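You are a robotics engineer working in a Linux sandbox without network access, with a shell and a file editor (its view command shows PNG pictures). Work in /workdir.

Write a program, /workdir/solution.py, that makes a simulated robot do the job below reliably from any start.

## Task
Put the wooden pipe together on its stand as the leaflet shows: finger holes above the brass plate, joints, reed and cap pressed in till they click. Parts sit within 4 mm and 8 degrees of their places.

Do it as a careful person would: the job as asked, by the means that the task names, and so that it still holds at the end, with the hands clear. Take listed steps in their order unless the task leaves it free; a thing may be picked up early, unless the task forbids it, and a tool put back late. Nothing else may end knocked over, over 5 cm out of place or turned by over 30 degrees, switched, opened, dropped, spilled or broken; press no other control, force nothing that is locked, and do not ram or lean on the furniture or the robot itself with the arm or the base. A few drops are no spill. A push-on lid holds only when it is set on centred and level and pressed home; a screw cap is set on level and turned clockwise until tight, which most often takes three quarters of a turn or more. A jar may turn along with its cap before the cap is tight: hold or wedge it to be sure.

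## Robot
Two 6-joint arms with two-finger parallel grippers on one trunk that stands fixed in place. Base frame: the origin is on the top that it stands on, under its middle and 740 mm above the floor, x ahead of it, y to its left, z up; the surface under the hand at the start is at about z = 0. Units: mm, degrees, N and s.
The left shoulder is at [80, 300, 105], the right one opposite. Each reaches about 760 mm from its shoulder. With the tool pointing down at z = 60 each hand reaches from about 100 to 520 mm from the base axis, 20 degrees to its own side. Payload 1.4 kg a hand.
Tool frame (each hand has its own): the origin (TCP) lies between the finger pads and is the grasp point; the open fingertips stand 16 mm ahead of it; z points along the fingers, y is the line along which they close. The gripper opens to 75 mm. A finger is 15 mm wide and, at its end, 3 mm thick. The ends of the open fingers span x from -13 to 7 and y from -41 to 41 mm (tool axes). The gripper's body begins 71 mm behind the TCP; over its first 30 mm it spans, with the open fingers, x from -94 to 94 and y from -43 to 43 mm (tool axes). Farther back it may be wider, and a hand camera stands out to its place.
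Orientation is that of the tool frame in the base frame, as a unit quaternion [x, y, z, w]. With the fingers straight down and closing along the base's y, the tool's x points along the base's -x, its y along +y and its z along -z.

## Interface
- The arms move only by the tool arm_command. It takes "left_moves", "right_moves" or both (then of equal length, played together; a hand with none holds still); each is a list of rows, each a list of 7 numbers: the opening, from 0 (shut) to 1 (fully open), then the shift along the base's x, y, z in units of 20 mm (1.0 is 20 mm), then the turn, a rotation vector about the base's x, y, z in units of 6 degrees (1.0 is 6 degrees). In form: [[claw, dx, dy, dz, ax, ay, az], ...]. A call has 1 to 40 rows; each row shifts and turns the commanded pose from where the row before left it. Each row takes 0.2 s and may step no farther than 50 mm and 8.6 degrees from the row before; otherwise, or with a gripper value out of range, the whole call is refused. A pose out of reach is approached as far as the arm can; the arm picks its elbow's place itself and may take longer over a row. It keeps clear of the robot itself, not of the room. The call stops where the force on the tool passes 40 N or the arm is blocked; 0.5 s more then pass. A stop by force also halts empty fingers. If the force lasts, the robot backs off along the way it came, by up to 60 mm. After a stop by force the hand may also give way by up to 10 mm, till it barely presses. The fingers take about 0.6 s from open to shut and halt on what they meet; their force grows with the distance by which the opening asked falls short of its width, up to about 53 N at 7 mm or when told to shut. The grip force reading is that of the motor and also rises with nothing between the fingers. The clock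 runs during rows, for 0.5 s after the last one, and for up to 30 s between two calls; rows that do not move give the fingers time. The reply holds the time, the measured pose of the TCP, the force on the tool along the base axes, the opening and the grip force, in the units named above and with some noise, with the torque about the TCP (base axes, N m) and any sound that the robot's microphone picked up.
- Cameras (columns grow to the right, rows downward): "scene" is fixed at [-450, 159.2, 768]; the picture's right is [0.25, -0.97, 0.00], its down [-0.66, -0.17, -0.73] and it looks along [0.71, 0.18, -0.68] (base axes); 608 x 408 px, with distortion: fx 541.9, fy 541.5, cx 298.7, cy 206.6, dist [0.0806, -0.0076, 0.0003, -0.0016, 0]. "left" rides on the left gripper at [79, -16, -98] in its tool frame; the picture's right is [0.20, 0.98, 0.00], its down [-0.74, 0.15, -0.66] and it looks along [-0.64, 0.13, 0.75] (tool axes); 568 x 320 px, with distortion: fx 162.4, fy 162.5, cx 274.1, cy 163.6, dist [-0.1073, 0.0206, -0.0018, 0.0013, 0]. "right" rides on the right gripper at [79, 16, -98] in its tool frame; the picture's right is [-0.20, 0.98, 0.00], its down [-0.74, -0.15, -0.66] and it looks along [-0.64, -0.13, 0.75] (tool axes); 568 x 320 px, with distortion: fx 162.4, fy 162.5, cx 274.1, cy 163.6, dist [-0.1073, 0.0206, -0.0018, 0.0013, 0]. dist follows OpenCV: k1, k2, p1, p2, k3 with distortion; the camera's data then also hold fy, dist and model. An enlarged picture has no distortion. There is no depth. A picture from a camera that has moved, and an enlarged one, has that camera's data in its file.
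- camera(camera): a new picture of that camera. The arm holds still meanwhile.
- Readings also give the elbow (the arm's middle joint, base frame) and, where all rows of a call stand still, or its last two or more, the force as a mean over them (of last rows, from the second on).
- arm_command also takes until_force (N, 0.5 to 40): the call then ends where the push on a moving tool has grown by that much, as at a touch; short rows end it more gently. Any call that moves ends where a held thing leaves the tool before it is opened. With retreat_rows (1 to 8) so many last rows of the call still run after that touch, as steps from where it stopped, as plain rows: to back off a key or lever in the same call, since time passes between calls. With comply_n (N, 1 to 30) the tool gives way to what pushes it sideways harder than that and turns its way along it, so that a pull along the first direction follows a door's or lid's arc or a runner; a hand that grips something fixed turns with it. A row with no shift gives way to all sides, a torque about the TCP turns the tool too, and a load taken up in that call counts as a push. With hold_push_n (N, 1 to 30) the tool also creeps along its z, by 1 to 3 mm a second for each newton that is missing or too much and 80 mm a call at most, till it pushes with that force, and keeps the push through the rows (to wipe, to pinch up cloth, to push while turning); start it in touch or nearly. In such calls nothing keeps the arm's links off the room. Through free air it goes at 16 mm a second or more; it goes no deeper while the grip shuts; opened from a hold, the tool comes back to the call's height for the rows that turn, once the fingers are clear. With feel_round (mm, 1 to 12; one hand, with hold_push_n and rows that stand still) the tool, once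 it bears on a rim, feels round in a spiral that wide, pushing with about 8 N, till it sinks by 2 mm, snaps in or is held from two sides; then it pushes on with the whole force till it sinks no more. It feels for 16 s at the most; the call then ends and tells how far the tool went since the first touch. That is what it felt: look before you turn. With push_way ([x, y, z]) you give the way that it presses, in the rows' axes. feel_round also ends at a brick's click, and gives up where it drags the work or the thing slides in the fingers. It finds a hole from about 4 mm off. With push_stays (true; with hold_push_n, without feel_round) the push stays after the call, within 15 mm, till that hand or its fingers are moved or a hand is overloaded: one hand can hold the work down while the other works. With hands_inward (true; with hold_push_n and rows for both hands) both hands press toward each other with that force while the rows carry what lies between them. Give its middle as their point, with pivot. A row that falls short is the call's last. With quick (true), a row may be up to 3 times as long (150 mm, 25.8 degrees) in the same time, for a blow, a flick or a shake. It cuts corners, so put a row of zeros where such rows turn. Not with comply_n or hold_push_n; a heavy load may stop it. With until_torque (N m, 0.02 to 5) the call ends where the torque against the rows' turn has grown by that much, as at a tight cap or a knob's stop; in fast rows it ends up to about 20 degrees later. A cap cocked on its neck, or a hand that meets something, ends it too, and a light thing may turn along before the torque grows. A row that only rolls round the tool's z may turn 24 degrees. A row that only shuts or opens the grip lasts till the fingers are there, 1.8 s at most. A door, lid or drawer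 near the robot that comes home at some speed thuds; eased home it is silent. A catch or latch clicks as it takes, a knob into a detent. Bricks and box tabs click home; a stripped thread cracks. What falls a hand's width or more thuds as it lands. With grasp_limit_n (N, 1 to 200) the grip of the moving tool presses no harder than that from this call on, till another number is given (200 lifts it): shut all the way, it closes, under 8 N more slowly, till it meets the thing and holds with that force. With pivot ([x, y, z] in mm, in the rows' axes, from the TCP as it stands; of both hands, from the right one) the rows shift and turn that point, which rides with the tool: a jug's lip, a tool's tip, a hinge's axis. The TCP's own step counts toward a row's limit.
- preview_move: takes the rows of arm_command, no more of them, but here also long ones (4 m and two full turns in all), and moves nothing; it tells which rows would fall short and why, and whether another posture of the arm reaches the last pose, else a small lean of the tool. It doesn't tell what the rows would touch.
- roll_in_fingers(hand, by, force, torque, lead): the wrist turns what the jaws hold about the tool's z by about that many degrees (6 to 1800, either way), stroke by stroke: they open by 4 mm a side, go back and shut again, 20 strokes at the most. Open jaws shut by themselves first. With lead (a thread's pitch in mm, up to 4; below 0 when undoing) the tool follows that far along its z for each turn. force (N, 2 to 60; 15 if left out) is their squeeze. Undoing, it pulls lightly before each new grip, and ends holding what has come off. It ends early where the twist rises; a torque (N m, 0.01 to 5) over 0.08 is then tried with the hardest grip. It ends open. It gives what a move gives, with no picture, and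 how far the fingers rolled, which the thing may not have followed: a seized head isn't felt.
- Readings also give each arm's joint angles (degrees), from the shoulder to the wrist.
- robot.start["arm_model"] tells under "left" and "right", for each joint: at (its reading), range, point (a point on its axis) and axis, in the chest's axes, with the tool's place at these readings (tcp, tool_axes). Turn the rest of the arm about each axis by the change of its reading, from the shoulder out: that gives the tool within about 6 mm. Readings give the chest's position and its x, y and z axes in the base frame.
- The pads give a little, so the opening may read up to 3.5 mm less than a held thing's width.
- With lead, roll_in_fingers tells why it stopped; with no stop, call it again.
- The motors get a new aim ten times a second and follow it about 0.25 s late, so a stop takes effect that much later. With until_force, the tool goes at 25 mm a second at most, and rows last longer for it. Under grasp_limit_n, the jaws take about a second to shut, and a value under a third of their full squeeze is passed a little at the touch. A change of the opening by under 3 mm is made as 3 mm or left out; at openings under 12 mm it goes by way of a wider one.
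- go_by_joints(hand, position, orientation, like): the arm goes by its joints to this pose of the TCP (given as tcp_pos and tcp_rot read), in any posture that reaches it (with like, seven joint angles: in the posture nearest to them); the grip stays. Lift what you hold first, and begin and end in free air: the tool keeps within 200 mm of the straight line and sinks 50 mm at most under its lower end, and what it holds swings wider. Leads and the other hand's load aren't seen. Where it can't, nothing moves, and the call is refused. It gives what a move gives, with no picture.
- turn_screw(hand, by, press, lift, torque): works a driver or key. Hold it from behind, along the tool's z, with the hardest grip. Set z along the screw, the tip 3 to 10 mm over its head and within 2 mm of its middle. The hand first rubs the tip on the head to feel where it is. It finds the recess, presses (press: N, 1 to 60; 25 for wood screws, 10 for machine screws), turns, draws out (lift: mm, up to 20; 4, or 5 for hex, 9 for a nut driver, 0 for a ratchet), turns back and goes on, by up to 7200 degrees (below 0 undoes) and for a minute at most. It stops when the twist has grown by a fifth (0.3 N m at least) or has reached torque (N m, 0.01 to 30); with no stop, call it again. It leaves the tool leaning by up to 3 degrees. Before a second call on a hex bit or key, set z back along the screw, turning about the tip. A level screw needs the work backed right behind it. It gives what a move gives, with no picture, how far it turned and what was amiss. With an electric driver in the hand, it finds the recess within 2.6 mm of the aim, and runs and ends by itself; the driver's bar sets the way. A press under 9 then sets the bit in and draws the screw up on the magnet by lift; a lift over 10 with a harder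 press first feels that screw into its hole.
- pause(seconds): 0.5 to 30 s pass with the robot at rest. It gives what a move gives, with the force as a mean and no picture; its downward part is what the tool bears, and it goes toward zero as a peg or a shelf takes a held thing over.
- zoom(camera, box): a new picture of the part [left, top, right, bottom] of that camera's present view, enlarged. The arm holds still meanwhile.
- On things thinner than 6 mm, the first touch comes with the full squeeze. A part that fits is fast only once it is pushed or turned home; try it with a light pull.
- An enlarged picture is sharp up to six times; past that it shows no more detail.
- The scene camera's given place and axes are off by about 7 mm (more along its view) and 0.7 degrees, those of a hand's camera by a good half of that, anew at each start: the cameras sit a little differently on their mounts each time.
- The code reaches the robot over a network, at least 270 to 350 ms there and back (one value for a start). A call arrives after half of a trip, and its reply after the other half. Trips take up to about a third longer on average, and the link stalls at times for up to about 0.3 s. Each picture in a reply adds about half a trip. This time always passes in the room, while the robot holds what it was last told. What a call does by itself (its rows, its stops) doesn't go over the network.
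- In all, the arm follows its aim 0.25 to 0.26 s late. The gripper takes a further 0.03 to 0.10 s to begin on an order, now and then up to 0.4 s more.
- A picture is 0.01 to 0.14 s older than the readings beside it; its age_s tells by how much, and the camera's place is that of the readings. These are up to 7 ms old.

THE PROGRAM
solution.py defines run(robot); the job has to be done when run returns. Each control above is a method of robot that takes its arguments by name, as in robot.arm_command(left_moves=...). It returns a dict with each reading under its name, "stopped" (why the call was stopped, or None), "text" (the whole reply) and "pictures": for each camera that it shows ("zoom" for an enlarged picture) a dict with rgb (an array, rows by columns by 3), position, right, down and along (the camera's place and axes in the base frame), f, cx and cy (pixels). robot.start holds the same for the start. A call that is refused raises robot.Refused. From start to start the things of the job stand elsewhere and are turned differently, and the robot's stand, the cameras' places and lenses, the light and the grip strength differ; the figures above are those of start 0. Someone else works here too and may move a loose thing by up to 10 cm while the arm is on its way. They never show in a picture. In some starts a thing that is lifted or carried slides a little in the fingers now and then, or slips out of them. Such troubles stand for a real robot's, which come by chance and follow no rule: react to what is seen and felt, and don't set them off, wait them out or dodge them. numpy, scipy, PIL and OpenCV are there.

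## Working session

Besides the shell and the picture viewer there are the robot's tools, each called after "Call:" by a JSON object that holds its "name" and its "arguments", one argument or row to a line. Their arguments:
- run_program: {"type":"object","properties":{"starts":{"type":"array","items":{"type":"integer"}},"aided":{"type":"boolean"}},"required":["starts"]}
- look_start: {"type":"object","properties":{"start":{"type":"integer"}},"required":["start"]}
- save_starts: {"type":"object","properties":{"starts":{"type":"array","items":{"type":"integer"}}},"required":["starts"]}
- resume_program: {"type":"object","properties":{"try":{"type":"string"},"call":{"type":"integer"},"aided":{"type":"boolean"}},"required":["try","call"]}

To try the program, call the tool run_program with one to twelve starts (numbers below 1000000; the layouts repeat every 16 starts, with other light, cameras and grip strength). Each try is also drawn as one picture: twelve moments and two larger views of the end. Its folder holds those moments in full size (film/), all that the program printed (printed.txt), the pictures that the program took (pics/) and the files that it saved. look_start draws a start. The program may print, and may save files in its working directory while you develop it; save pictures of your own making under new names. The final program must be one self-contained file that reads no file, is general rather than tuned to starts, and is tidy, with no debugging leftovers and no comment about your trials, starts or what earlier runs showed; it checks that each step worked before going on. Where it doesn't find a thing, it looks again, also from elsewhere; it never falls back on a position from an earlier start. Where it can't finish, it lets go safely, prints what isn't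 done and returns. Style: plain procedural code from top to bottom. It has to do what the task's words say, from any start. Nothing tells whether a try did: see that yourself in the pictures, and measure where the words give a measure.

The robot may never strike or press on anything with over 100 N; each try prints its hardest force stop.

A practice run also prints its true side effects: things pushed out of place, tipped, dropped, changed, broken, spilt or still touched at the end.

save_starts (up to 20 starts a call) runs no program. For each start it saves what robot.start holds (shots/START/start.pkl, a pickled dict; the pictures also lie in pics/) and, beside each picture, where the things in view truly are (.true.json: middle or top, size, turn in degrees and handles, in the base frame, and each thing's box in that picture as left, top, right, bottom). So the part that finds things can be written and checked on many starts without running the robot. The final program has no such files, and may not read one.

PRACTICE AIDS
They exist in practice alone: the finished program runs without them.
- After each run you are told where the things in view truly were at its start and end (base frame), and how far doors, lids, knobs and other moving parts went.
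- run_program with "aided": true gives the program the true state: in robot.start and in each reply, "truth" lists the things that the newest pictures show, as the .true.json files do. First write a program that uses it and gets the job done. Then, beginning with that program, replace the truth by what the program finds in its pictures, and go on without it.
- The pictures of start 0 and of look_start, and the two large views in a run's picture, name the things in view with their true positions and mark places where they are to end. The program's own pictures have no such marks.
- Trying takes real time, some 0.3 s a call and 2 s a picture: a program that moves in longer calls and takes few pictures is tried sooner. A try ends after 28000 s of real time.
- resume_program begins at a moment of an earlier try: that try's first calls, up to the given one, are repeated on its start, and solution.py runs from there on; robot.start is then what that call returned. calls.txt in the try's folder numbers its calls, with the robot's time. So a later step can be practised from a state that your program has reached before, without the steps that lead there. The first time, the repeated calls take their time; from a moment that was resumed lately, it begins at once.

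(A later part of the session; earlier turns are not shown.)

```bash
cd /workdir && rm -rf tmp/src_034 && cp -r src tmp/src_034 && cp solution.py tmp/final_034.py && sed -n 1600,2165p solution.py
```

```text
            best, plan = merit.max(), SimpleNamespace(grip=grips[usable][merit.argmax()], relay=place)
    return plan


def plan_shove(w, name):
    """A tool pose from which the shut fingers can push a part to where it has more room, and that push; or None."""
    T, corners, middle = place_of(w, name), corners_of(w, name), middle_of(w, name)
    floor, border = max(0, corners[:, 2].min()), ConvexHull(w.table).equations
    pushes = ring(1, 0, 24)[:, None] * np.arange(0, 141, 10)[:, None]
    places = pose(np.eye(3), pushes) @ T
    passing = np.minimum.accumulate(room_for(w, name, shift(0, 0, 2) @ places), 1)
    outside = ((middle + pushes)[..., :2] @ border[:, :2].T + border[:, 2]).max(-1)
    gain = (np.minimum(room_for(w, name, shift(0, 0, -floor) @ places), 50) - 0.6 * np.maximum(outside, 20)
            - 0.1 * np.linalg.norm(pushes, axis=-1))
    gain = np.where(passing > min(passing[0, 0], 1) - 1.5, gain - gain[0, 0], -np.inf)
    count, draw = 300, w.random.uniform
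    for i in np.argsort(-gain.max(1))[:(gain.max(1) > 5).sum()]:
        push = pushes[i, gain[i].argmax()]
        tools = aim(bearing(middle - w.base[:3, 3]) + draw(-180, 180, count), draw(0, 55, count))
        tools = tools @ turn(Z, draw(-180, 180, count)) @ shift(1, 0, -13.5)
        behind = ((middle - corners) @ unit(push)).max() + draw(6, 25, (count, 1))
        tools[:, :2, 3] += (middle - behind * unit(push))[:, :2]
        tools[:, 2, 3] += floor + 2.5 - tip_height(tools)
        way = np.r_[[40 * UP, 20 * UP], np.linspace(0 * push, push + 20 * unit(push), 6)]
        joints = joints_for(w, pose(np.eye(3), way[:, None]) @ tools)
        tools, joints = (a[..., leeway(joints).min(0) > 3, :] for a in (tools.reshape(-1, 16), joints))
        if len(tools):
            others = SimpleNamespace(**{**vars(w), "things": {key: k for key, k in w.things.items() if key != name}})
            tips, rest = np.min([clearance(w if k < 3 else others, row, 0) for k, row in enumerate(joints)], 0)
            merit = np.where((tips > 0.5) & (rest > 1), np.minimum(rest, 12) - 20 * tools[:, 10], -np.inf)
            if np.isfinite(merit.max()):
                return tools[merit.argmax()].reshape(4, 4), push + 15 * unit(push)
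    return None


# ---------------------------------------------------------------- fitting the parts

SIDE_ON = np.array([-105, -75, 75, 105])  # turns of the pipe at which the fingers get at the reed's flat sides


def height_of(w, name):
    return place_of(w, name)[2, 3] - place_of(w, STEPS[name].on)[2, 3]


def tool_for(w, name, height, yaw, aside=(0, 0)):
    return shift(*aside, 0) @ place_for(w, name, height, yaw) @ inverse(spot_of(w, name).pose)


def line_up(w, name, yaw, height):
    """Brings the held part exactly over its place."""
    on = STEPS[name].on
    for _ in range(5):
        rim = place_for(w, name, SHAPES[on].height)
        if not holding(w) or not check(w, [name, on], carry(rim, sleeve(22, -16, 26 + height - SHAPES[on].height))):
            return False
        tool = tool_for(w, name, height, yaw)
        miss = np.linalg.norm(gap(tool, true_tool(w, w.joints))[:2])
        if not go_exactly(w, tool, 4):
            return False
        if miss < 1.5:
            break
    return miss < 4


def bear_down(w, most, depth):
    """Pushes straight down, harder and harder, till a click, a force or a depth. The soft joints get aims to suit."""
    start, trim, clicked = true_tool(w, w.joints), solve_joints(w.aimed, w.base, True) - w.joints, set(w.clicked)
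    goal, rest, effort = w.joints, np.clip(w.force[Z], -2, 2), torques(w, w.joints)
    for force in np.arange(2.5, 1.15 * most, 2.5):
        aimed = goal + trim + force * effort * (GIVE + FLEX)
        done = leeway(aimed) > -2 and strain(w, as_read(w, aimed)) < 0.96 and command(w, [aimed], 4)
        load = w.force[Z] - rest
        bent = w.joints - load * effort * FLEX
        sunk = start[2, 3] - true_tool(w, bent)[2, 3]
        goal = joints_for(w, shift(0, 0, -sunk) @ start)
        trim += (goal - bent) * [0.2, 0.2, 0.2, 0.6, 0.6, 0.6]
        if not done or w.clicked > clicked or sunk > depth or load > most + 2:
            break
    command(w, np.linspace(solve_joints(w.aimed, w.base, True), goal, 5)[1:], 4)


def lower(w, tool):
    """Lets the hand straight down to a pose, or till the part meets something."""
    left, lead = true_tool(w, w.joints)[2, 3] - tool[2, 3], 0.8 * lag(w)
    while left > 0.5:
        lead[2] = np.clip(0.6 * lag(w)[2], -2.5, 2.5)
        done = command(w, [joints_for(w, shift(0, 0, max(left - 3.5, 0)) @ tool)], 2, lead)
        before, left = left, true_tool(w, w.joints)[2, 3] - tool[2, 3]
        if not done or before - left < 1 or w.force[2] > 8:
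            break


def ease_down(w, name, yaw, top, bottom):
    """Lowers the held part from over the height top to bottom. Where it catches, it is tried a little aside."""
    for aside in np.r_[[[0, 0]] * 2, ring(1.2, 0, 4)[:, :2], ring(2.2, 0, 6)[:, :2]]:
        if not line_up(w, name, yaw, top + 6):
            return False
        go_exactly(w, tool_for(w, name, top + 1.5, yaw, aside), 3, 0.35)
        lower(w, tool_for(w, name, bottom, yaw, aside))
        if holding(w) and height_of(w, name) > bottom + 1.5:
            bear_down(w, 3, height_of(w, name) - bottom)
        if height_of(w, name) < top - 4:
            return True
        straight(w, tool_for(w, name, top + 6, yaw), 4)
    return False


def shallow(w, name):
    """Whether a part is the slim joint and only in the wide mouth of its socket, from where it can topple."""
    return name == "slim joint" and height_of(w, name) > STEPS[name].seat + 8


def nudge(w, name):
    """Pushes a joint past the mouth of its socket, too lightly for it to click."""
    if holding(w) and shallow(w, name):
        bear_down(w, 7, height_of(w, name) - STEPS[name].seat - 6)


def insert(w, name, yaw):
    """Sets the held part into or onto its place, as far as it goes lightly. The cap has to pass the reed first."""
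    rule = STEPS[name]
    rim = SHAPES[rule.on].height
    if name == "cap":
        note(w, rule.on, place_of(w, rule.on), ON_PIPE)  # this high up, only the view from here is exact enough
    if (name != "cap" or ease_down(w, name, yaw, rule.entry, rim + 6)) and ease_down(w, name, yaw, rim, rule.seat):
        nudge(w, name)
        return True
    w.refused.append(w.joints)
    return False


def press_home(w, name):
    """Presses the held part in till it clicks."""
    if holding(w) and name not in w.clicked:
        bear_down(w, 32, height_of(w, name) - STEPS[name].seat + 4)


def leave_on_pipe(w, name):
    """Lets go of a part on the pipe. It can't be lower than its seat, however far the fingers slid."""
    height = max(STEPS[name].seat, height_of(w, name))
    note(w, name, place_for(w, name, height, yaw_of(place_of(w, name))), ON_PIPE)
    back_off(w, name)


def set_down(w, name, T):
    """Puts the held part down gently at T, on the table or in the rack."""
    if travel(w, joints_for(w, shift(0, 0, 40) @ T @ inverse(spot_of(w, name).pose))) and in_hand(w, name):
        tool = T @ inverse(spot_of(w, name).pose)
        go_exactly(w, shift(0, 0, 22 if in_rack(T) else 6) @ tool, 5)
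        lower(w, shift(0, 0, -1) @ tool)
        note(w, name, T, FALLEN)
        back_off(w, name)


def let_go(w, name):
    """Lets the held part down where it is, till it rests on something, and opens the fingers."""
    lower(w, shift(0, 0, -corners_of(w, name)[:, 2].min()) @ true_tool(w, w.joints))
    note(w, name, place_of(w, name), ON_PIPE)
    back_off(w, name)


def bring(w, name, plan):
    """Carries a part that was just taken to the pipe, or else to where it is easier to take."""
    origin, above = place_of(w, name), STEPS[name].entry + 20
    if origin[2, 2] < 0.7:
        w.faced.discard(name)  # a lying part may have rolled
    straight(w, shift(0, 0, 40) @ true_tool(w, w.joints), 6)
    if in_hand(w, name):
        if plan.relay is not None:
            set_down(w, name, plan.relay)
        elif (travel(w, joints_for(w, tool_for(w, name, above, plan.yaw))) and in_hand(w, name)
              and insert(w, name, plan.yaw)):
            grip = inverse(spot_of(w, name).pose)
            ready = name in w.faced and steady(plan.grip) and abs(facing_error(w, name, plan.yaw)) < 3
            if name == "cap" or (name == "reed" and ready and 13.5 < tip_height(grip) < 20):
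                press_home(w, name)
            leave_on_pipe(w, name)
    if in_hand(w, name):
        if on_pipe(w, name, 50):
            straight(w, shift(0, 0, max(0, above - height_of(w, name))) @ true_tool(w, w.joints), 4)
        for T in [origin, *free_places(w, name, origin)[:20]]:
            if spot_of(w, name).held and holding(w):
                set_down(w, name, T)
    if in_hand(w, name):
        let_go(w, name)
    if spot_of(w, name).held:
        print("The", name, "slipped out of the fingers.")
        forget(w, name)
        set_fingers(w, HOLDS[name].width + SPARE)


def shove(w, name):
    """Pushes a part that the fingers can't get round to where it has more room."""
    plan = plan_shove(w, name)
    if plan:
        tool, push = plan
        set_fingers(w, 0)
        if travel(w, joints_for(w, shift(0, 0, 40) @ tool)) and check(w, [name]):
            if go_exactly(w, tool, 5):
                straight(w, shift(*push) @ tool, 3, until_force=12)
                note(w, name, shift(*push) @ place_of(w, name), FALLEN)
                forget(w, name)
                w.handled.add(name)
            straight(w, shift(0, 0, 40) @ true_tool(w, w.joints), 6)
        set_fingers(w, HOLDS[name].width + SPARE)


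def move_stand(w, distance):
    """Sets the stand about that much farther from the arm."""
    T, turns = place_of(w, "stand"), np.arange(-50, 51, 10)
    places = shift(*(distance * turn(Z, bearing(T[:3, 3] - w.base[:3, 3]) + turns)[:, :3, 0]).T) @ T
    gaps = room_for(w, "stand", places)
    place = places[np.argmax(np.minimum(gaps, 25) + 60 * np.cos(np.radians(turns)) - 1000 * (gaps < 6))]
    grips = grasps("stand", AZIMUTHS).reshape(-1, 4, 4)
    merit = ease(w, "stand", T, grips, 15) + ease(w, "stand", place, grips, 15) + 2 * strength(w, T @ grips)
    if gaps.max() >= 6 and np.isfinite(merit.max()) and take(w, "stand", grips[merit.argmax()]):
        held = inverse(spot_of(w, "stand").pose)
        if straight(w, shift(0, 0, 12) @ T @ held, 3):
            go_exactly(w, shift(0, 0, 12) @ place @ held, 4)
        now = place_of(w, "stand")
        now[2, 3] = 0
        lower(w, now @ held)
        note(w, "stand", shift(*now[:3, 3]) @ turn(Z, yaw_of(now)), ON_TABLE)
        back_off(w, "stand")


def make_room(w):
    """Makes sure where the stand is, and that the arm has room to get over the pipe; false if it is not found."""
    for _ in range(3):
        if not locate(w, "stand"):
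            return False
        distance = np.linalg.norm((place_of(w, "stand") - w.base)[:2, 3])
        if distance > 235 or "stand" in w.handled:
            break
        move_stand(w, max(42, 220 - distance))
    return True


def measure_facing(w, names):
    """Looks at upright joints from round about to see which way they face; gives those whose holes showed."""
    target = np.mean([middle_of(w, name) for name in names], axis=0)
    near, yaws = bearing(w.base[:3, 3] - target), {name: [] for name in names}
    for view, side in enumerate((0, 100, -100, 50)):
        unsure = [name for name, found in yaws.items()
                  if (np.abs(wrap(np.diff(found))) > 2.5).all() and (found or view < 2 or name not in w.faced)]
        if not unsure:
            break
        azimuth = yaw_of(place_of(w, unsure[-1])) - 90 + side / 5 if unsure[-1] in w.faced else near + side
        if go_look(w, target, 140 + 30 * len(names), from_side(target, azimuth, 20)):
            for name in unsure:
                for camera in (w.hand, "scene"):
                    pic = picture(w, corners_of(w, name, 8), camera)
                    if recheck(w, pic, name) and find_holes(w, pic, name):
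                        yaws[name].append(yaw_of(place_of(w, name)))
    seen = [name for name in names if yaws[name]]
    for name in seen:
        spin_estimate(w, name, np.median(wrap(np.array(yaws[name]) - yaws[name][-1])))
    return seen


def set_back(w, name, tool):
    """Lets a joint that was lifted a little down into its socket again. If it catches, it is put in anew."""
    rule, yaw = STEPS[name], yaw_of(place_of(w, name))
    if np.abs(gap(tool, true_tool(w, w.joints))[3:]).max() < 5:
        lower(w, tool)
    if height_of(w, name) < rule.entry - 4:
        nudge(w, name)
    elif not insert(w, name, yaw):
        lower(w, tool_for(w, name, rule.seat, yaw))


def stroke(w, name, angle):
    """Turns an upright part where it stands, by the angle or by as much of it as the arm can."""
    T = place_of(w, name)
    grips = grasps(name, AZIMUTHS)
    each, merit, merits = ease(w, name, T, grips, 0, any_side=True), ease(w, name, T, grips, 0), []
    for count in range(1, int(abs(angle) // 10) + 2):
        merit = np.minimum(merit, np.roll(each, -count * int(np.sign(angle)), 0))
        merits.append(merit + min(10 * count, abs(angle)) / 40 + 1.5 * (10 * count > abs(angle) - 1))
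    count, i, k = np.unravel_index(np.argmax(merits), np.shape(merits))
    angle = np.clip(angle, -10 * (count + 1), 10 * (count + 1))
    if not np.isfinite(np.max(merits)) or not take(w, name, grips[i, k]):
        return False
    lifted = name == "slim joint" and on_pipe(w, name)  # so that it does not take the pipe along
    axis = shift(*(place_of(w, name)[:3, 3] if lifted else middle_of(w, name)))
    start = true_tool(w, w.joints)
    lift = shift(0, 0, np.clip(STEPS[name].entry - 3.5 - height_of(w, name), 2, 9) if lifted else 0)
    tools = lift @ axis @ turn(Z, np.linspace(0, angle, int(abs(angle) / 3.5) + 3)) @ inverse(axis) @ start
    while len(tools) > 1 and not in_reach(w, joints_for(w, tools)):
        w.refused.append(joints_for(w, tools[-1]))
        tools = tools[:len(tools) * 2 // 3]
    if command(w, joints_for(w, tools), lead=0.5 * lag(w)):
        home_in(w, tools[-1])
    if lifted:
        set_back(w, name, inverse(lift) @ tools[-1])
    for other in RACKED:
        if name == "thick joint" and on_pipe(w, other):
            spin_estimate(w, other, gap(true_tool(w, w.joints), start)[5])
    note(w, name, place_of(w, name), ON_PIPE)
    back_off(w, name)
    return True


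def holes_aside(w):
    """The angle from the direction of the arm to that of the thick joint's finger holes."""
    T = place_of(w, "thick joint")
    return wrap(yaw_of(T) - 90 - bearing(w.base[:3, 3] - T[:3, 3]))


def turn_aside(w, angles):
    """Turns the pipe on its peg, if need be, till its finger holes face away from the arm by one of these angles."""
    for _ in range(3):
        excess = min(wrap(angles - holes_aside(w)), key=abs)
        if abs(excess) < 10:
            break
        stroke(w, "thick joint", excess)
        measure_facing(w, ["thick joint"])


def face(w, name):
    """Turns a joint on the pipe till its finger holes are over the plate, or the reed till its flat side is."""
    for tolerance in {"thick joint": 2, "slim joint": 3, "reed": 4}[name] + np.r_[np.zeros(7), 1, 2, 3]:
        if name == "thick joint":
            measure_facing(w, [name])
        elif name == "slim joint":  # each of the two may turn along with the other, so both have to show
            seen = measure_facing(w, ["thick joint", name])
            if "thick joint" not in seen:
                stroke(w, "thick joint", -np.copysign(100, holes_aside(w)))
                continue
            if name not in seen and abs(facing_error(w, name, yaw_of(place_of(w, name)))) < 30:
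                w.faced.discard(name)
        error = facing_error(w, name, yaw_of(place_of(w, name))) if name in w.faced else 100
        if name == "reed":
            turn_aside(w, SIDE_ON + error / 2)
        if abs(error) < tolerance:
            return True
        turned = stroke(w, name, error)
        if (name == "reed" or not turned) and not inspect(w, name, 20) and name not in w.clicked:
            break
    return False


def take_in_place(w, name):
    """Takes a part on the pipe so that the hand can press it down."""
    T, grips = place_of(w, name), grasps(name, AZIMUTHS).reshape(-1, 4, 4)
    merit = ease(w, name, T, grips, 0) + strength(w, T @ grips)
    return np.isfinite(merit.max()) and take(w, name, grips[merit.argmax()])


def on_pipe(w, name, play=None):
    """Whether a part is thought to be upright on the pipe, no more than play above its seat."""
    if name not in STEPS or name not in w.things or STEPS[name].on not in w.things:
        return False
    T, play = place_of(w, name), play or (25 if STEPS[name].clicks else 3)
    miss = gap(T, place_for(w, name, STEPS[name].seat))
    return np.linalg.norm(miss[:2]) < 13 and -4 < miss[2] < play and T[2, 2] > 0.95


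def locate(w, name):
    """Makes sure where a loose thing is, and searches for it if it has gone."""
    if name in w.things and inspect(w, name):
        return True
    if name in w.things:
        forget(w, name)
    centre = w.lost[name][:3, 3] if name in w.lost else np.mean(w.table, axis=0)
    if name in w.handled and name in STEPS:
        seat = place_for(w, name, STEPS[name].seat + 4 * STEPS[name].clicks)
        if np.linalg.norm(centre[:2] - seat[:2, 3]) < 30:  # it may have dropped into its place
            note(w, name, seat, ON_PIPE)
            if inspect(w, name, 20) and on_pipe(w, name):
                return True
            forget(w, name)
    if name in RACKED:
        locate(w, "rack")
    for width in (120, 120, 240, 360, 480):
        search(w, SHAPES, centre, width, 14)
        if name not in w.things:
            w.handled.add(name)
        elif inspect(w, name):
            return True
        else:
            forget(w, name)
    return False


def in_rack(T):
    return T[2, 2] > 0.9 and 4 < T[2, 3] < 16


def fetch(w, name):
    """Finds a part and brings it to the pipe. In the rack it is first turned, so that it arrives facing right."""
    misses = 0
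    for _ in range(14):
        if not locate(w, name) or on_pipe(w, name):
            return
        racked = name in RACKED and in_rack(place_of(w, name))
        if racked and name in HOLES:
            measure_facing(w, [name])
        if racked and name not in w.faced and stroke(w, name, 120):
            continue
        plan = plan_carry(w, name)
        if plan and racked and plan.relay is None and name in w.faced:
            error = facing_error(w, name, plan.yaw)
            if abs(error) > 1 and stroke(w, name, error):
                continue
        if not racked and (not plan or misses == 3):
            shove(w, name)
            misses = 0
        elif plan and take(w, name, plan.grip):
            bring(w, name, plan)
        else:
            misses += 1
        if on_pipe(w, name) or (name == "bell" and not make_room(w)):
            return


def fit_part(w, name):
    """One step of the leaflet, tried till it is seen to be done."""
    w.part, clicks = name, STEPS[name].clicks
    if name in RACKED:  # the slim joint's holes will have to show
        turn_aside(w, SIDE_ON if name == "reed" else np.arange(-110, 111, 10))
    for _ in range(7):
        if not on_pipe(w, name):
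            fetch(w, name)
            if not on_pipe(w, name):
                return False
        if not inspect(w, name, 20):
            if name not in w.clicked:
                forget(w, name)
            continue
        if on_pipe(w, name, 6 if clicks else 3) and (name in w.clicked or not clicks):
            return not clicks or face(w, "thick joint")
        w.clicked.discard(name)
        if clicks and on_pipe(w, name) and (name == "cap" or face(w, name)) and take_in_place(w, name):
            if shallow(w, name):  # it may lean, and would jam
                insert(w, name, yaw_of(place_of(w, name)))
            press_home(w, name)
            leave_on_pipe(w, name)
    return False


def lean_of(w):
    return (middle_of(w, "cap") - middle_of(w, "stand")) * [1, 1, 0]


def straighten(w):
    """The joints have some play: moves the top of the pipe till it stands over the peg and still faces right."""
    inspect(w, "stand")
    beyond = np.zeros(3)  # the pipe springs back part of the way
    for tolerance in np.linspace(2, 3.8, 10):
        seen = inspect(w, "cap", 20)
        if seen and np.linalg.norm(lean_of(w)) < tolerance:
            measure_facing(w, ["thick joint"])
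            if abs(facing_error(w, "thick joint", yaw_of(place_of(w, "thick joint")))) < tolerance + 1:
                return True
            face(w, "thick joint")
        elif seen and take_in_place(w, "cap"):
            beyond = np.clip(0.7 * beyond + 0.6 * lean_of(w), -5, 5)
            go_exactly(w, shift(*-lean_of(w) - beyond) @ true_tool(w, w.joints), 2, 0.4)
            go_exactly(w, shift(*-lean_of(w)) @ true_tool(w, w.joints), 2, 0.4)
            note(w, "cap", place_of(w, "cap"), ON_PIPE)
            back_off(w, "cap")
    return False


# ---------------------------------------------------------------- the job

def begin(robot, hand):
    """All that is known at the start, for working with one hand."""
    start, other = robot.start, {"left": "right", "right": "left"}[hand]
    bases = {"left": shift(60, 300, 105), "right": shift(60, -300, 105)}
    w = SimpleNamespace(
        robot=robot, hand=hand, base=bases[hand], aimed=tool_read(start, hand), claw=1.0, lenses=start["pictures"],
        mount=inverse(tool_read(start, hand)) @ given_pose(start["pictures"][hand]),
        scene=given_pose(start["pictures"]["scene"]), random=np.random.default_rng(0),
        tints=np.zeros((2, len(TINTS), len(TINTS))),  # counts of the table's colours, for the two cameras
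        part=None, width=0, slipped=False,  # the part in work, how wide it was when taken, and whether it is gone
        clicked=set(), handled=set(), refused=[],  # parts that clicked or were moved; postures that failed
        floor=120, margin=20)  # the height to stay above, and the room to keep on the way
    take_reading(w, start)
    clear_estimate(w)
    chain = frames(solve_joints(tool_read(start, other), bases[other]), bases[other])
    w.idle = np.r_[placed(chain[-1], finger_balls(75)), body_balls(w, chain)]
    ends = (w.idle[:, :3] - w.idle[:, 3:]).min(0) * [1, 1, 0], (w.idle[:, :3] + w.idle[:, 3:]).max(0)
    w.idle_box = block(patch(*np.transpose(ends)))
    return w


def overview(w):
    """Gives the middle of the work place, from the large things in the scene's picture. Two of them are kept."""
    discover(w, picture(w, camera="scene"), ["leaflet", "stand", "rack", "bell"])
    places = [carry(place_of(w, name), [[0, -300 * (name == "leaflet"), 0]])[0] for name in w.things]
    w.things = {name: spot for name, spot in w.things.items() if name in ("leaflet", "stand")}
    return np.mean(places or [w.base[:3, 3] + [250, 0, 0]], axis=0)


def find_leaflet(w):
    """Looks out over the table for the leaflet, unless the hand's camera has seen it; false if it is not found."""
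    if "leaflet" in w.things and not any(fit.by_hand for fit in w.sightings if fit.spot == w.things["leaflet"]):
        forget(w, "leaflet")
    ahead = bearing(w.lost["leaflet"][:3, 3] - w.base[:3, 3]) if "leaflet" in w.lost else 0
    for azimuth in ahead + np.tile([0, 30, -30, 60, -60], 3):
        target = carry(w.base @ turn(Z, azimuth), [[500, 0, 25]])[0]
        if "leaflet" not in w.things and go_look(w, target, 500, from_side(target, azimuth + 180, 45)):
            for camera in (w.hand, "scene"):
                if "leaflet" not in w.things:
                    discover(w, picture(w, camera=camera), ["leaflet"])
    return "leaflet" in w.things


def survey(w, centre):
    """Calibrates the arm and finds all things, from high above them; false if that fails."""
    straight(w, shift(0, 0, 150 - true_tool(w, w.joints)[2, 3]) @ true_tool(w, w.joints), 15)
    for _ in range(4):
        folded = "leaflet" not in w.things
        if search(w, ["stand"], centre, 250, 20) and calibrate(w) and find_leaflet(w) and (not folded or calibrate(w)):
            break
        moving = any(fit.by_hand for fit in w.sightings)
        clear_estimate(w)
        if moving:  # else the arm was held up by something that the scene's picture only seemed to show
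            centre = overview(w)
    else:
        return False
    for _ in range(3):
        search(w, SHAPES, centre, 300, 20)
        for name in [name for name in w.things if name != "leaflet" and spot_of(w, name).views < 2]:
            if not inspect(w, name):
                forget(w, name)
                del w.lost[name]
    w.floor, w.margin = 0, 15
    w.table = np.array([middle_of(w, name)[:2] for name in w.things if name != "leaflet"])
    return True


def step_back(w):
    """Lets go of what the hand may still hold, and takes the hand well away from everything."""
    for name in [name for name in w.things if spot_of(w, name).held]:
        let_go(w, name)
    if "stand" in w.things:
        postures = np.clip(w.random.normal(w.joints, 30, (2000, 6)), LOW + 10, HIGH - 10)
        away = np.linalg.norm((true_tool(w, postures) - place_of(w, "stand"))[:, :2, 3], axis=1)
        merit = (np.minimum(np.minimum(*clearance(w, postures, w.opening)), 60) + np.minimum(away, 180) / 3
                 - np.abs(postures - w.joints).sum(1) / 20)
        for posture in postures[np.argsort(-merit)[:8]]:
            if travel(w, posture):
                break


def run(robot):
    for hand in ("left", "right"):
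        w = begin(robot, hand)
        centre = overview(w)
        if centre[1] * w.base[1, 3] > 0:  # the things lie before this hand
            break
    undone = list(STEPS)
    try:
        if survey(w, centre) and make_room(w):
            while undone and fit_part(w, undone[0]):
                undone.pop(0)
            if not undone and not straighten(w):
                undone.append("setting the pipe straight")
    except (robot.Refused, ValueError) as trouble:
        print("The work had to stop:", trouble)
        w.aimed = w.read
    step_back(w)
    print("Not done: " + ", ".join(undone) + "." if undone else "The pipe is together.")
```

```bash
cd /workdir && sed -n 1,60p solution.py; sed -n 215,250p solution.py; sed -n 1320,1360p solution.py; grep -n "prior" solution.py | head -20
```

```text
"""Put the wooden pipe together on its stand.

The things are found by their colours and outlines. Every outline that is seen
also refines a model of how the arm and the cameras differ from their readings,
and all moves are planned in that corrected frame (z = 0 is the table).
Units: mm, degrees, N. Poses are 4 x 4 matrices; most helpers take stacks of them.
"""
from types import SimpleNamespace

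import cv2
import numpy as np
from scipy.sparse.csgraph import dijkstra
from scipy.spatial import ConvexHull
from scipy.spatial.transform import Rotation

X, Y, Z = 0, 1, 2
UP = np.array([0.0, 0.0, 1.0])


# ---------------------------------------------------------------- geometry

def unit(v):
    return v / np.maximum(np.linalg.norm(v, axis=-1, keepdims=True), 1e-9)


def flip(matrix):
    return np.swapaxes(matrix, -1, -2)


def wrap(angle, period=360):
    return (angle + period / 2) % period - period / 2


def bearing(v):
    return np.degrees(np.arctan2(v[..., 1], v[..., 0]))


def pose(rotation, place):
    place = np.asarray(place, float)
    out = np.zeros(np.broadcast_shapes(rotation.shape[:-2], place.shape[:-1]) + (4, 4))
    out[..., :3, :3], out[..., :3, 3], out[..., 3, 3] = rotation, place, 1
    return out


def shift(x, y, z):
    return pose(np.eye(3), np.stack(np.broadcast_arrays(x, y, z), -1))


def turn(axis, angle):
    c, s = np.cos(np.radians(angle)), np.sin(np.radians(angle))
    i, j = (axis + 1) % 3, (axis + 2) % 3
    out = np.zeros(np.shape(angle) + (4, 4)) + np.eye(4)
    out[..., i, i], out[..., i, j], out[..., j, i], out[..., j, j] = c, -s, s, c
    return out


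def inverse(T):
    back = flip(T[..., :3, :3])
    return pose(back, -(back @ T[..., :3, 3:])[..., 0])

        [("brass", np.r_[ring(13, 11, 8), ring(13, 5, 8)])], ring(22, 6), [STANDING, lying(5.9, 14.5)]),
    "slim joint": shape(
        [lathe((0, 0), (4.5, 0), (6.7, 2.9), (6.7, 17.4), (13.5, 17.4), (13.5, 20.8), (12.2, 25.8), (11, 86.3),
               (11.7, 95), (8, 95), (8, 107), (4, 107), (4, 90), (0, 90))],
        [("boxwood", stem(30, 98, 7))], sleeve(20, 40, 65, 90), [shift(0, 0, 7), lying(53.5, 12.7, 91), STANDING]),
    "reed": shape(
        [lathe((0, 0), (2.6, 0), (2.6, 13), (4.75, 13), (4.75, 22.2), (3.2, 26), (0, 26)),
         block(mirrored((3.8, 0, 26), (0, 2.8, 26), (5.6, 0, 33.8), (0, 1.6, 33.8), (5.9, 0, 43), (0, 0.6, 43)))],
        [("green", stem(17, 21, 2)), ("cane", stem(34, 38, 1))], sleeve(13, 20, 36),
        [shift(0, 0, 11), lying(21.5, 4.8) @ turn(Z, 90)]),
    "cap": shape(
        [lathe((0, 45), (8.4, 45), (8.4, 1.1), (9.3, 0), (12.05, 0), (11.9, 47.5), (8.55, 53), (0, 53))],
        [("black", stem(8, 45))], np.r_[sleeve(20, 10, 43), stem(-14, 67, 2)], [lying(26.5, 12), STANDING]),
}
LEAFLET_BACK = turn(X, 60)[:3, :3] @ -UP
RACKED = ("slim joint", "reed")
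TOPS = {"stand": 22, "rack": 24}  # heights of the flat tops on which a part may come to lie
# Turns after which a thing has nearly the same outline.
TWINS = {"stand": turn(Z, np.arange(0, 360, 90)), "reed": turn(Z, np.arange(0, 180, 30)),
         **{name: np.array([STANDING, shift(0, 0, length) @ turn(X, 180)])
            for name, length in (("cap", 53), ("thick joint", 110), ("slim joint", 110))}}
# Radius and height of each finger hole. They face a joint's -y, as the plate does the stand's.
HOLES = {"thick joint": [(13.85, 40), (13.35, 60), (12.85, 79)],
         "slim joint": [(11.4, 34), (11.1, 50), (10.8, 66), (10.5, 81)]}


def fitting(on, seat, entry, clicks):
    """A part goes on another: it meets it at the height entry and is home at seat."""
    return SimpleNamespace(on=on, seat=seat, entry=entry, clicks=clicks)


def hold(width, heights, pinch=(-2, 5), squeeze=60, lowest=0):
    """The fingers take a thing at one of the heights, where it has that width, with their point pinch (x, z).
    Where their tips would get under the height lowest, they take it a little higher."""
    ways = np.column_stack(np.broadcast_arrays(heights, *pinch, lowest))
    return SimpleNamespace(width=width, height=heights[0], ways=ways, squeeze=squeeze)
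        for camera in (w.hand, "scene"):
            eye = camera_of(w, w.joints, camera != "scene")
            lens = w.lenses[camera]
            at = carry(inverse(eye), region)
            inside = (np.abs(at[:, :2]) < at[:, 2:] * [lens["cx"], lens["cy"]] / lens["f"]).all(1)
            if camera != "scene" or np.mean(inside & in_sight(w, name, region, eye[:3, 3], w.joints, w.opening)) > 0.2:
                pic = picture(w, region, camera)
                seen |= {other for other in ([name] if points is None else names) if recheck(w, pic, other)}
    return seen >= set(names)


def choose_twin(w, name, pics):
    """Settles which way round a nearly symmetric thing is."""
    if name not in TWINS or not pics or (name in HOLES and place_of(w, name)[2, 2] > 0.9):
        return
    spot = spot_of(w, name)
    fits = [[loose_fit(w, pic, name, spot.pose @ twin) for pic in pics] for twin in TWINS[name]]
    merits = [sum(quality(fit) + colour_match(pic, name, fit.seen) for fit, pic in zip(row, pics) if fit)
              for row in fits]
    best = int(np.argmax(merits))
    if best:
        note(w, name, spot.pose @ TWINS[name][best], spot.slack, spot.held)
        for fit in fits[best]:
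            if quality(fit) > 0.8:
                record(w, name, fit)
        adjust(w)


def spin_estimate(w, name, angle):
    spot, spin = spot_of(w, name), turn(Z, angle)
    spot.pose, spot.guess = spot.pose @ spin, spot.guess @ spin
    for fit in w.sightings:
        if fit.spot == w.things[name]:
            fit.about = fit.about @ spin


def find_holes(w, pic, name):
    """Turns the estimate of a joint to where its finger holes show; false if they don't."""
    fit = fit_outline(w, pic, name, *expect(w, pic, spot_of(w, name)))
    if quality(fit) < 0.8:
        return False
622:    prior = np.linalg.inv(spread)
633:        step, pull = np.zeros(6), prior @ gap(expected, seen)
637:            step = np.linalg.solve(information + prior, slopes.T @ (trust * offsets) + pull)
666:    return SimpleNamespace(pose=T, guess=T, slack=slack, spread=spread, prior=np.linalg.inv(spread), held=held,
716:    poses, guesses, priors, held = (
717:        np.array([getattr(s, key) for s in w.spots]) for key in ("pose", "guess", "prior", "held"))
726:        own = np.linalg.inv(sums[:, count:-1, count:-1] + priors)
728:        pull = sums[:, count:-1, -1:] + priors @ gap(guesses, poses)[..., None]
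```

Call:
{"name": "run_program", "arguments": {
  "starts": [325,326,327,328,329,330,331,332,333,334,335,336]
}}

```text
start 325: the program ran to its end; ended at 1577 s after 1021 calls; force stops 0; side effects: none; picture: runs/034_start325/film.png
truly, at the start (base frame, mm): pipe stand middle [222.0, -395.0, 34.0], turned 1.0 degrees; pipe bell middle [367.0, -245.0, 32.0], turned -37.0 degrees; wide ferrule middle [16.0, -134.0, 6.0], turned 84.0 degrees; narrow ferrule middle [260.0, -251.0, 6.0], turned 77.0 degrees; thick pipe joint middle [463.0, -549.0, 15.0], turned 77.0 degrees; slim pipe joint middle [526.0, -494.0, 61.0], turned -77.0 degrees; cane reed middle [569.0, -533.0, 33.0], turned -42.0 degrees; reed cap middle [415.0, -319.0, 12.0], turned 160.0 degrees; joint rack middle [526.0, -494.0, 12.0], turned -42.0 degrees; leaflet middle [499.0, -82.0, 133.0], turned -61.0 degrees
truly, at the end (base frame, mm): pipe stand middle [254.0, -417.0, 34.0], turned 1.0 degrees; pipe bell middle [254.0, -417.0, 56.0], turned -97.0 degrees; wide ferrule middle [254.0, -416.0, 82.0], turned -41.0 degrees; narrow ferrule middle [254.0, -416.0, 172.0], turned -34.0 degrees; thick pipe joint middle [254.0, -417.0, 125.0], turned -1.0 degrees; slim pipe joint middle [254.0, -416.0, 215.0], turned 0.0 degrees; cane reed middle [255.0, -415.0, 277.0], turned -1.0 degrees; reed cap middle [255.0, -415.0, 283.0], turned 59.0 degrees; joint rack middle [526.0, -495.0, 12.0], turned -42.0 degrees; leaflet middle [499.0, -82.0, 133.0], turned -61.0 degrees
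The cap slipped out of the fingers.
The pipe is together.

start 326: the program ran to its end; ended at 1297 s after 852 calls; force stops 0; side effects: none; picture: runs/034_start326/film.png
truly, at the start (base frame, mm): pipe stand middle [494.0, -307.0, 34.0], turned 127.0 degrees; pipe bell middle [354.0, -213.0, 32.0], turned 79.0 degrees; wide ferrule middle [138.0, -196.0, 6.0], turned -155.0 degrees; narrow ferrule middle [140.0, -397.0, 6.0], turned -71.0 degrees; thick pipe joint middle [290.0, -64.0, 15.0], turned 61.0 degrees; slim pipe joint middle [375.0, -498.0, 61.0], turned -73.0 degrees; cane reed middle [420.0, -534.0, 33.0], turned -38.0 degrees; reed cap middle [254.0, -294.0, 12.0], turned 126.0 degrees; joint rack middle [375.0, -498.0, 12.0], turned -38.0 degrees; leaflet middle [542.0, -70.0, 133.0], turned -47.0 degrees
truly, at the end (base frame, mm): pipe stand middle [494.0, -307.0, 34.0], turned 127.0 degrees; pipe bell middle [494.0, -307.0, 56.0], turned 66.0 degrees; wide ferrule middle [494.0, -307.0, 82.0], turned -168.0 degrees; narrow ferrule middle [494.0, -307.0, 172.0], turned 118.0 degrees; thick pipe joint middle [494.0, -307.0, 125.0], turned 131.0 degrees; slim pipe joint middle [493.0, -307.0, 215.0], turned 128.0 degrees; reed cap middle [493.0, -306.0, 283.0], turned -166.0 degrees; leaflet middle [542.0, -70.0, 133.0], turned -47.0 degrees
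The pipe is together.

start 327: the program ran to its end; ended at 1546 s after 1082 calls; force stops 0; side effects: none; picture: runs/034_start327/film.png
truly, at the start (base frame, mm): pipe stand middle [344.0, -194.0, 34.0], turned 119.0 degrees; pipe bell middle [287.0, -377.0, 32.0], turned -31.0 degrees; wide ferrule middle [134.0, -80.0, 6.0], turned -75.0 degrees; narrow ferrule middle [341.0, -525.0, 6.0], turned -126.0 degrees; thick pipe joint middle [189.0, -473.0, 15.0], turned 93.0 degrees; slim pipe joint middle [490.0, -494.0, 61.0], turned -93.0 degrees; cane reed middle [521.0, -543.0, 33.0], turned -58.0 degrees; reed cap middle [218.0, -261.0, 12.0], turned -92.0 degrees; joint rack middle [490.0, -494.0, 12.0], turned -58.0 degrees; leaflet middle [515.0, -68.0, 133.0], turned -46.0 degrees
truly, at the end (base frame, mm): pipe stand middle [344.0, -194.0, 34.0], turned 119.0 degrees; pipe bell middle [344.0, -195.0, 56.0], turned 17.0 degrees; wide ferrule middle [344.0, -194.0, 82.0], turned -98.0 degrees; narrow ferrule middle [343.0, -195.0, 172.0], turned -59.0 degrees; thick pipe joint middle [344.0, -195.0, 125.0], turned 119.0 degrees; slim pipe joint middle [344.0, -194.0, 215.0], turned 117.0 degrees; reed cap middle [343.0, -191.0, 283.0], turned -164.0 degrees; joint rack middle [491.0, -492.0, 12.0], turned -58.0 degrees; leaflet middle [515.0, -68.0, 133.0], turned -46.0 degrees
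The pipe is together.

start 328: the program ran to its end; ended at 1220 s after 848 calls; force stops 0; side effects: none; picture: runs/034_start328/film.png
truly, at the start (base frame, mm): pipe stand middle [299.0, -243.0, 34.0], turned 28.0 degrees; pipe bell middle [201.0, -113.0, 32.0], turned -172.0 degrees; wide ferrule middle [148.0, -184.0, 6.0], turned 116.0 degrees; narrow ferrule middle [355.0, -99.0, 6.0], turned -47.0 degrees; thick pipe joint middle [197.0, -354.0, 15.0], turned 101.0 degrees; slim pipe joint middle [379.0, -453.0, 61.0], turned -78.0 degrees; cane reed middle [422.0, -493.0, 33.0], turned -43.0 degrees; reed cap middle [313.0, -575.0, 12.0], turned 156.0 degrees; joint rack middle [379.0, -453.0, 12.0], turned -43.0 degrees; leaflet middle [560.0, -63.0, 133.0], turned -44.0 degrees
truly, at the end (base frame, mm): pipe stand middle [300.0, -243.0, 34.0], turned 28.0 degrees; pipe bell middle [300.0, -243.0, 56.0], turned 8.0 degrees; wide ferrule middle [300.0, -243.0, 82.0], turned -57.0 degrees; narrow ferrule middle [300.0, -243.0, 172.0], turned -74.0 degrees; thick pipe joint middle [300.0, -243.0, 125.0], turned 28.0 degrees; slim pipe joint middle [300.0, -244.0, 215.0], turned 29.0 degrees; reed cap middle [300.0, -244.0, 283.0], turned -175.0 degrees; joint rack middle [379.0, -453.0, 12.0], turned -42.0 degrees; leaflet middle [560.0, -63.0, 133.0], turned -44.0 degrees
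The pipe is together.

start 329: the program ran to its end; ended at 1425 s after 911 calls; force stops 0; side effects: none; picture: runs/034_start329/film.png
truly, at the start (base frame, mm): pipe stand middle [277.0, -254.0, 34.0], turned 155.0 degrees; pipe bell middle [202.0, -112.0, 32.0], turned -83.0 degrees; wide ferrule middle [137.0, -226.0, 6.0], turned 33.0 degrees; narrow ferrule middle [76.0, -82.0, 6.0], turned -136.0 degrees; thick pipe joint middle [336.0, -591.0, 15.0], turned -140.0 degrees; slim pipe joint middle [496.0, -382.0, 61.0], turned -110.0 degrees; cane reed middle [511.0, -438.0, 33.0], turned -75.0 degrees; reed cap middle [19.0, -128.0, 12.0], turned -39.0 degrees; joint rack middle [496.0, -382.0, 12.0], turned -75.0 degrees; leaflet middle [500.0, -123.0, 133.0], turned -47.0 degrees
truly, at the end (base frame, mm): pipe stand middle [316.0, -248.0, 34.0], turned 155.0 degrees; pipe bell middle [315.0, -247.0, 56.0], turned -177.0 degrees; wide ferrule middle [316.0, -248.0, 82.0], turned -87.0 degrees; narrow ferrule middle [315.0, -248.0, 172.0], turned 93.0 degrees; thick pipe joint middle [316.0, -248.0, 125.0], turned 157.0 degrees; slim pipe joint middle [316.0, -249.0, 215.0], turned 156.0 degrees; reed cap middle [316.0, -250.0, 283.0], turned -163.0 degrees; leaflet middle [500.0, -123.0, 133.0], turned -47.0 degrees
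The pipe is together.

start 330: the program ran to its end; ended at 903 s after 584 calls; force stops 0; side effects: none; picture: runs/034_start330/film.png
truly, at the start (base frame, mm): pipe stand middle [416.0, -286.0, 34.0], turned 42.0 degrees; pipe bell middle [217.0, -183.0, 32.0], turned -12.0 degrees; wide ferrule middle [86.0, -117.0, 6.0], turned 56.0 degrees; narrow ferrule middle [208.0, -341.0, 6.0], turned -37.0 degrees; thick pipe joint middle [465.0, -659.0, 15.0], turned -20.0 degrees; slim pipe joint middle [497.0, -456.0, 61.0], turned -72.0 degrees; cane reed middle [543.0, -491.0, 33.0], turned -37.0 degrees; reed cap middle [362.0, -466.0, 12.0], turned -137.0 degrees; joint rack middle [497.0, -456.0, 12.0], turned -37.0 degrees; leaflet middle [534.0, -92.0, 133.0], turned -47.0 degrees
truly, at the end (base frame, mm): pipe stand middle [416.0, -286.0, 34.0], turned 42.0 degrees; pipe bell middle [416.0, -285.0, 56.0], turned 161.0 degrees; wide ferrule middle [416.0, -285.0, 82.0], turned -161.0 degrees; narrow ferrule middle [416.0, -283.0, 172.0], turned -103.0 degrees; thick pipe joint middle [416.0, -284.0, 125.0], turned 23.0 degrees; slim pipe joint middle [484.0, -245.0, 12.0], turned -146.0 degrees; cane reed middle [543.0, -491.0, 33.0], turned -37.0 degrees; reed cap middle [362.0, -466.0, 12.0], turned -137.0 degrees; joint rack middle [497.0, -456.0, 12.0], turned -37.0 degrees; leaflet middle [534.0, -92.0, 133.0], turned -47.0 degrees
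The narrow ferrule slipped out of the fingers.
The slim joint slipped out of the fingers.
Not done: slim joint, reed, cap.

start 331: the program ran to its end; ended at 1151 s after 851 calls; force stops 0; side effects: none; picture: runs/034_start331/film.png
truly, at the start (base frame, mm): pipe stand middle [312.0, -284.0, 34.0], turned -49.0 degrees; pipe bell middle [260.0, -458.0, 32.0], turned -112.0 degrees; wide ferrule middle [155.0, -102.0, 6.0], turned -134.0 degrees; narrow ferrule middle [188.0, -312.0, 6.0], turned 113.0 degrees; thick pipe joint middle [606.0, -427.0, 15.0], turned 114.0 degrees; slim pipe joint middle [448.0, -529.0, 61.0], turned -87.0 degrees; reed cap middle [349.0, -546.0, 12.0], turned 132.0 degrees; joint rack middle [448.0, -529.0, 12.0], turned -52.0 degrees; leaflet middle [449.0, -70.0, 133.0], turned -60.0 degrees
truly, at the end (base frame, mm): pipe stand middle [312.0, -284.0, 34.0], turned -49.0 degrees; pipe bell middle [312.0, -283.0, 56.0], turned 40.0 degrees; wide ferrule middle [312.0, -282.0, 82.0], turned -81.0 degrees; narrow ferrule middle [312.0, -283.0, 172.0], turned 40.0 degrees; thick pipe joint middle [311.0, -283.0, 125.0], turned -49.0 degrees; slim pipe joint middle [311.0, -283.0, 215.0], turned -48.0 degrees; reed cap middle [312.0, -284.0, 283.0], turned -151.0 degrees; joint rack middle [448.0, -529.0, 12.0], turned -52.0 degrees; leaflet middle [449.0, -70.0, 133.0], turned -60.0 degrees
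The pipe is together.

start 332: the program ran to its end; ended at 1240 s after 807 calls; force stops 0; side effects: none; picture: runs/034_start332/film.png
truly, at the start (base frame, mm): pipe stand middle [302.0, 512.0, 34.0], turned 35.0 degrees; pipe bell middle [543.0, 454.0, 32.0], turned -10.0 degrees; wide ferrule middle [211.0, 362.0, 6.0], turned -91.0 degrees; narrow ferrule middle [218.0, 439.0, 6.0], turned -131.0 degrees; thick pipe joint middle [331.0, 294.0, 15.0], turned 117.0 degrees; slim pipe joint middle [202.0, 89.0, 61.0], turned -140.0 degrees; cane reed middle [186.0, 33.0, 33.0], turned -105.0 degrees; reed cap middle [64.0, 138.0, 12.0], turned -115.0 degrees; joint rack middle [202.0, 89.0, 12.0], turned -105.0 degrees
truly, at the end (base frame, mm): pipe stand middle [302.0, 512.0, 34.0], turned 35.0 degrees; pipe bell middle [302.0, 512.0, 56.0], turned 134.0 degrees; wide ferrule middle [303.0, 512.0, 82.0], turned 13.0 degrees; narrow ferrule middle [302.0, 513.0, 172.0], turned -77.0 degrees; thick pipe joint middle [302.0, 512.0, 125.0], turned 35.0 degrees; slim pipe joint middle [302.0, 512.0, 215.0], turned 32.0 degrees; reed cap middle [303.0, 512.0, 283.0], turned -109.0 degrees; leaflet middle [592.0, 162.0, 133.0], turned -149.0 degrees; joint rack middle [201.0, 90.0, 12.0], turned -105.0 degrees
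The pipe is together.

start 333: the program ran to its end; ended at 1008 s after 684 calls; force stops 0; side effects: none; picture: runs/034_start333/film.png
truly, at the start (base frame, mm): pipe stand middle [239.0, -344.0, 34.0], turned -33.0 degrees; pipe bell middle [148.0, -59.0, 32.0], turned 134.0 degrees; wide ferrule middle [172.0, -143.0, 6.0], turned 162.0 degrees; narrow ferrule middle [132.0, -419.0, 6.0], turned 96.0 degrees; thick pipe joint middle [395.0, -313.0, 15.0], turned -12.0 degrees; slim pipe joint middle [531.0, -512.0, 61.0], turned -90.0 degrees; cane reed middle [564.0, -560.0, 33.0], turned -55.0 degrees; reed cap middle [386.0, -612.0, 12.0], turned 38.0 degrees; leaflet middle [470.0, -91.0, 133.0], turned -54.0 degrees; joint rack middle [531.0, -512.0, 12.0], turned -55.0 degrees
truly, at the end (base frame, mm): pipe stand middle [277.0, -353.0, 34.0], turned -33.0 degrees; pipe bell middle [277.0, -352.0, 56.0], turned 8.0 degrees; wide ferrule middle [277.0, -352.0, 82.0], turned 61.0 degrees; narrow ferrule middle [278.0, -352.0, 172.0], turned 102.0 degrees; thick pipe joint middle [277.0, -352.0, 125.0], turned -34.0 degrees; slim pipe joint middle [278.0, -352.0, 215.0], turned -32.0 degrees; reed cap middle [278.0, -353.0, 283.0], turned -175.0 degrees; joint rack middle [531.0, -512.0, 12.0], turned -55.0 degrees; leaflet middle [470.0, -91.0, 133.0], turned -54.0 degrees
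The pipe is together.

start 334: the program ran to its end; ended at 1502 s after 939 calls; force stops 0; side effects: none; picture: runs/034_start334/film.png
truly, at the start (base frame, mm): pipe stand middle [277.0, -123.0, 34.0], turned 94.0 degrees; pipe bell middle [94.0, -68.0, 32.0], turned -125.0 degrees; wide ferrule middle [251.0, -316.0, 6.0], turned -153.0 degrees; narrow ferrule middle [141.0, -241.0, 6.0], turned 40.0 degrees; thick pipe joint middle [371.0, -267.0, 15.0], turned 102.0 degrees; slim pipe joint middle [266.0, -487.0, 61.0], turned -96.0 degrees; cane reed middle [295.0, -537.0, 33.0], turned -61.0 degrees; reed cap middle [194.0, -222.0, 12.0], turned 139.0 degrees; joint rack middle [266.0, -487.0, 12.0], turned -61.0 degrees; leaflet middle [476.0, -16.0, 133.0], turned -46.0 degrees
truly, at the end (base frame, mm): pipe stand middle [277.0, -123.0, 34.0], turned 94.0 degrees; pipe bell middle [276.0, -122.0, 56.0], turned 124.0 degrees; wide ferrule middle [277.0, -122.0, 82.0], turned -169.0 degrees; narrow ferrule middle [276.0, -122.0, 172.0], turned -16.0 degrees; thick pipe joint middle [276.0, -122.0, 125.0], turned 92.0 degrees; slim pipe joint middle [276.0, -124.0, 215.0], turned 95.0 degrees; reed cap middle [278.0, -125.0, 283.0], turned -162.0 degrees; leaflet middle [476.0, -16.0, 133.0], turned -46.0 degrees; joint rack middle [267.0, -487.0, 12.0], turned -60.0 degrees
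The bell slipped out of the fingers.
The pipe is together.

start 335: the program ran to its end; ended at 1062 s after 729 calls; force stops 0; side effects: none; picture: runs/034_start335/film.png
truly, at the start (base frame, mm): pipe stand middle [380.0, -294.0, 34.0], turned 4.0 degrees; pipe bell middle [273.0, -69.0, 32.0], turned -86.0 degrees; wide ferrule middle [191.0, -181.0, 6.0], turned -36.0 degrees; narrow ferrule middle [163.0, -245.0, 6.0], turned -36.0 degrees; thick pipe joint middle [402.0, -611.0, 15.0], turned 13.0 degrees; slim pipe joint middle [497.0, -447.0, 61.0], turned -99.0 degrees; cane reed middle [522.0, -500.0, 33.0], turned -64.0 degrees; reed cap middle [289.0, -491.0, 12.0], turned 64.0 degrees; joint rack middle [497.0, -447.0, 12.0], turned -64.0 degrees
truly, at the end (base frame, mm): pipe stand middle [380.0, -294.0, 34.0], turned 4.0 degrees; pipe bell middle [379.0, -294.0, 56.0], turned -119.0 degrees; wide ferrule middle [379.0, -295.0, 82.0], turned -60.0 degrees; narrow ferrule middle [379.0, -294.0, 172.0], turned -98.0 degrees; thick pipe joint middle [379.0, -294.0, 125.0], turned 3.0 degrees; slim pipe joint middle [379.0, -294.0, 215.0], turned 3.0 degrees; reed cap middle [379.0, -294.0, 283.0], turned 178.0 degrees; joint rack middle [497.0, -447.0, 12.0], turned -64.0 degrees; leaflet middle [644.0, -159.0, 133.0], turned -45.0 degrees
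The pipe is together.

start 336: the program ran to its end; ended at 1915 s after 1232 calls; force stops 0; side effects: none; picture: runs/034_start336/film.png
truly, at the start (base frame, mm): pipe stand middle [430.0, 289.0, 34.0], turned 40.0 degrees; pipe bell middle [302.0, 468.0, 32.0], turned -152.0 degrees; wide ferrule middle [255.0, 394.0, 6.0], turned -4.0 degrees; narrow ferrule middle [210.0, 272.0, 6.0], turned 60.0 degrees; thick pipe joint middle [327.0, 345.0, 15.0], turned -47.0 degrees; slim pipe joint middle [88.0, 158.0, 61.0], turned 173.0 degrees; cane reed middle [37.0, 131.0, 33.0], turned -152.0 degrees; reed cap middle [310.0, 110.0, 12.0], turned -37.0 degrees; leaflet middle [549.0, 69.0, 133.0], turned -137.0 degrees; joint rack middle [88.0, 158.0, 12.0], turned -152.0 degrees
truly, at the end (base frame, mm): pipe stand middle [481.0, 376.0, 34.0], turned 43.0 degrees; pipe bell middle [424.0, 302.0, 29.0], turned 63.0 degrees; wide ferrule middle [447.0, 290.0, 23.0], turned 30.0 degrees; narrow ferrule middle [528.0, 249.0, 15.0], turned 43.0 degrees; thick pipe joint middle [486.0, 270.0, 20.0], turned -137.0 degrees; slim pipe joint middle [567.0, 229.0, 13.0], turned -134.0 degrees; cane reed middle [36.0, 131.0, 33.0], turned -152.0 degrees; reed cap middle [310.0, 110.0, 12.0], turned -37.0 degrees; leaflet middle [570.0, 45.0, 133.0], turned -143.0 degrees
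The narrow ferrule slipped out of the fingers.
Not done: slim joint, reed, cap.
```

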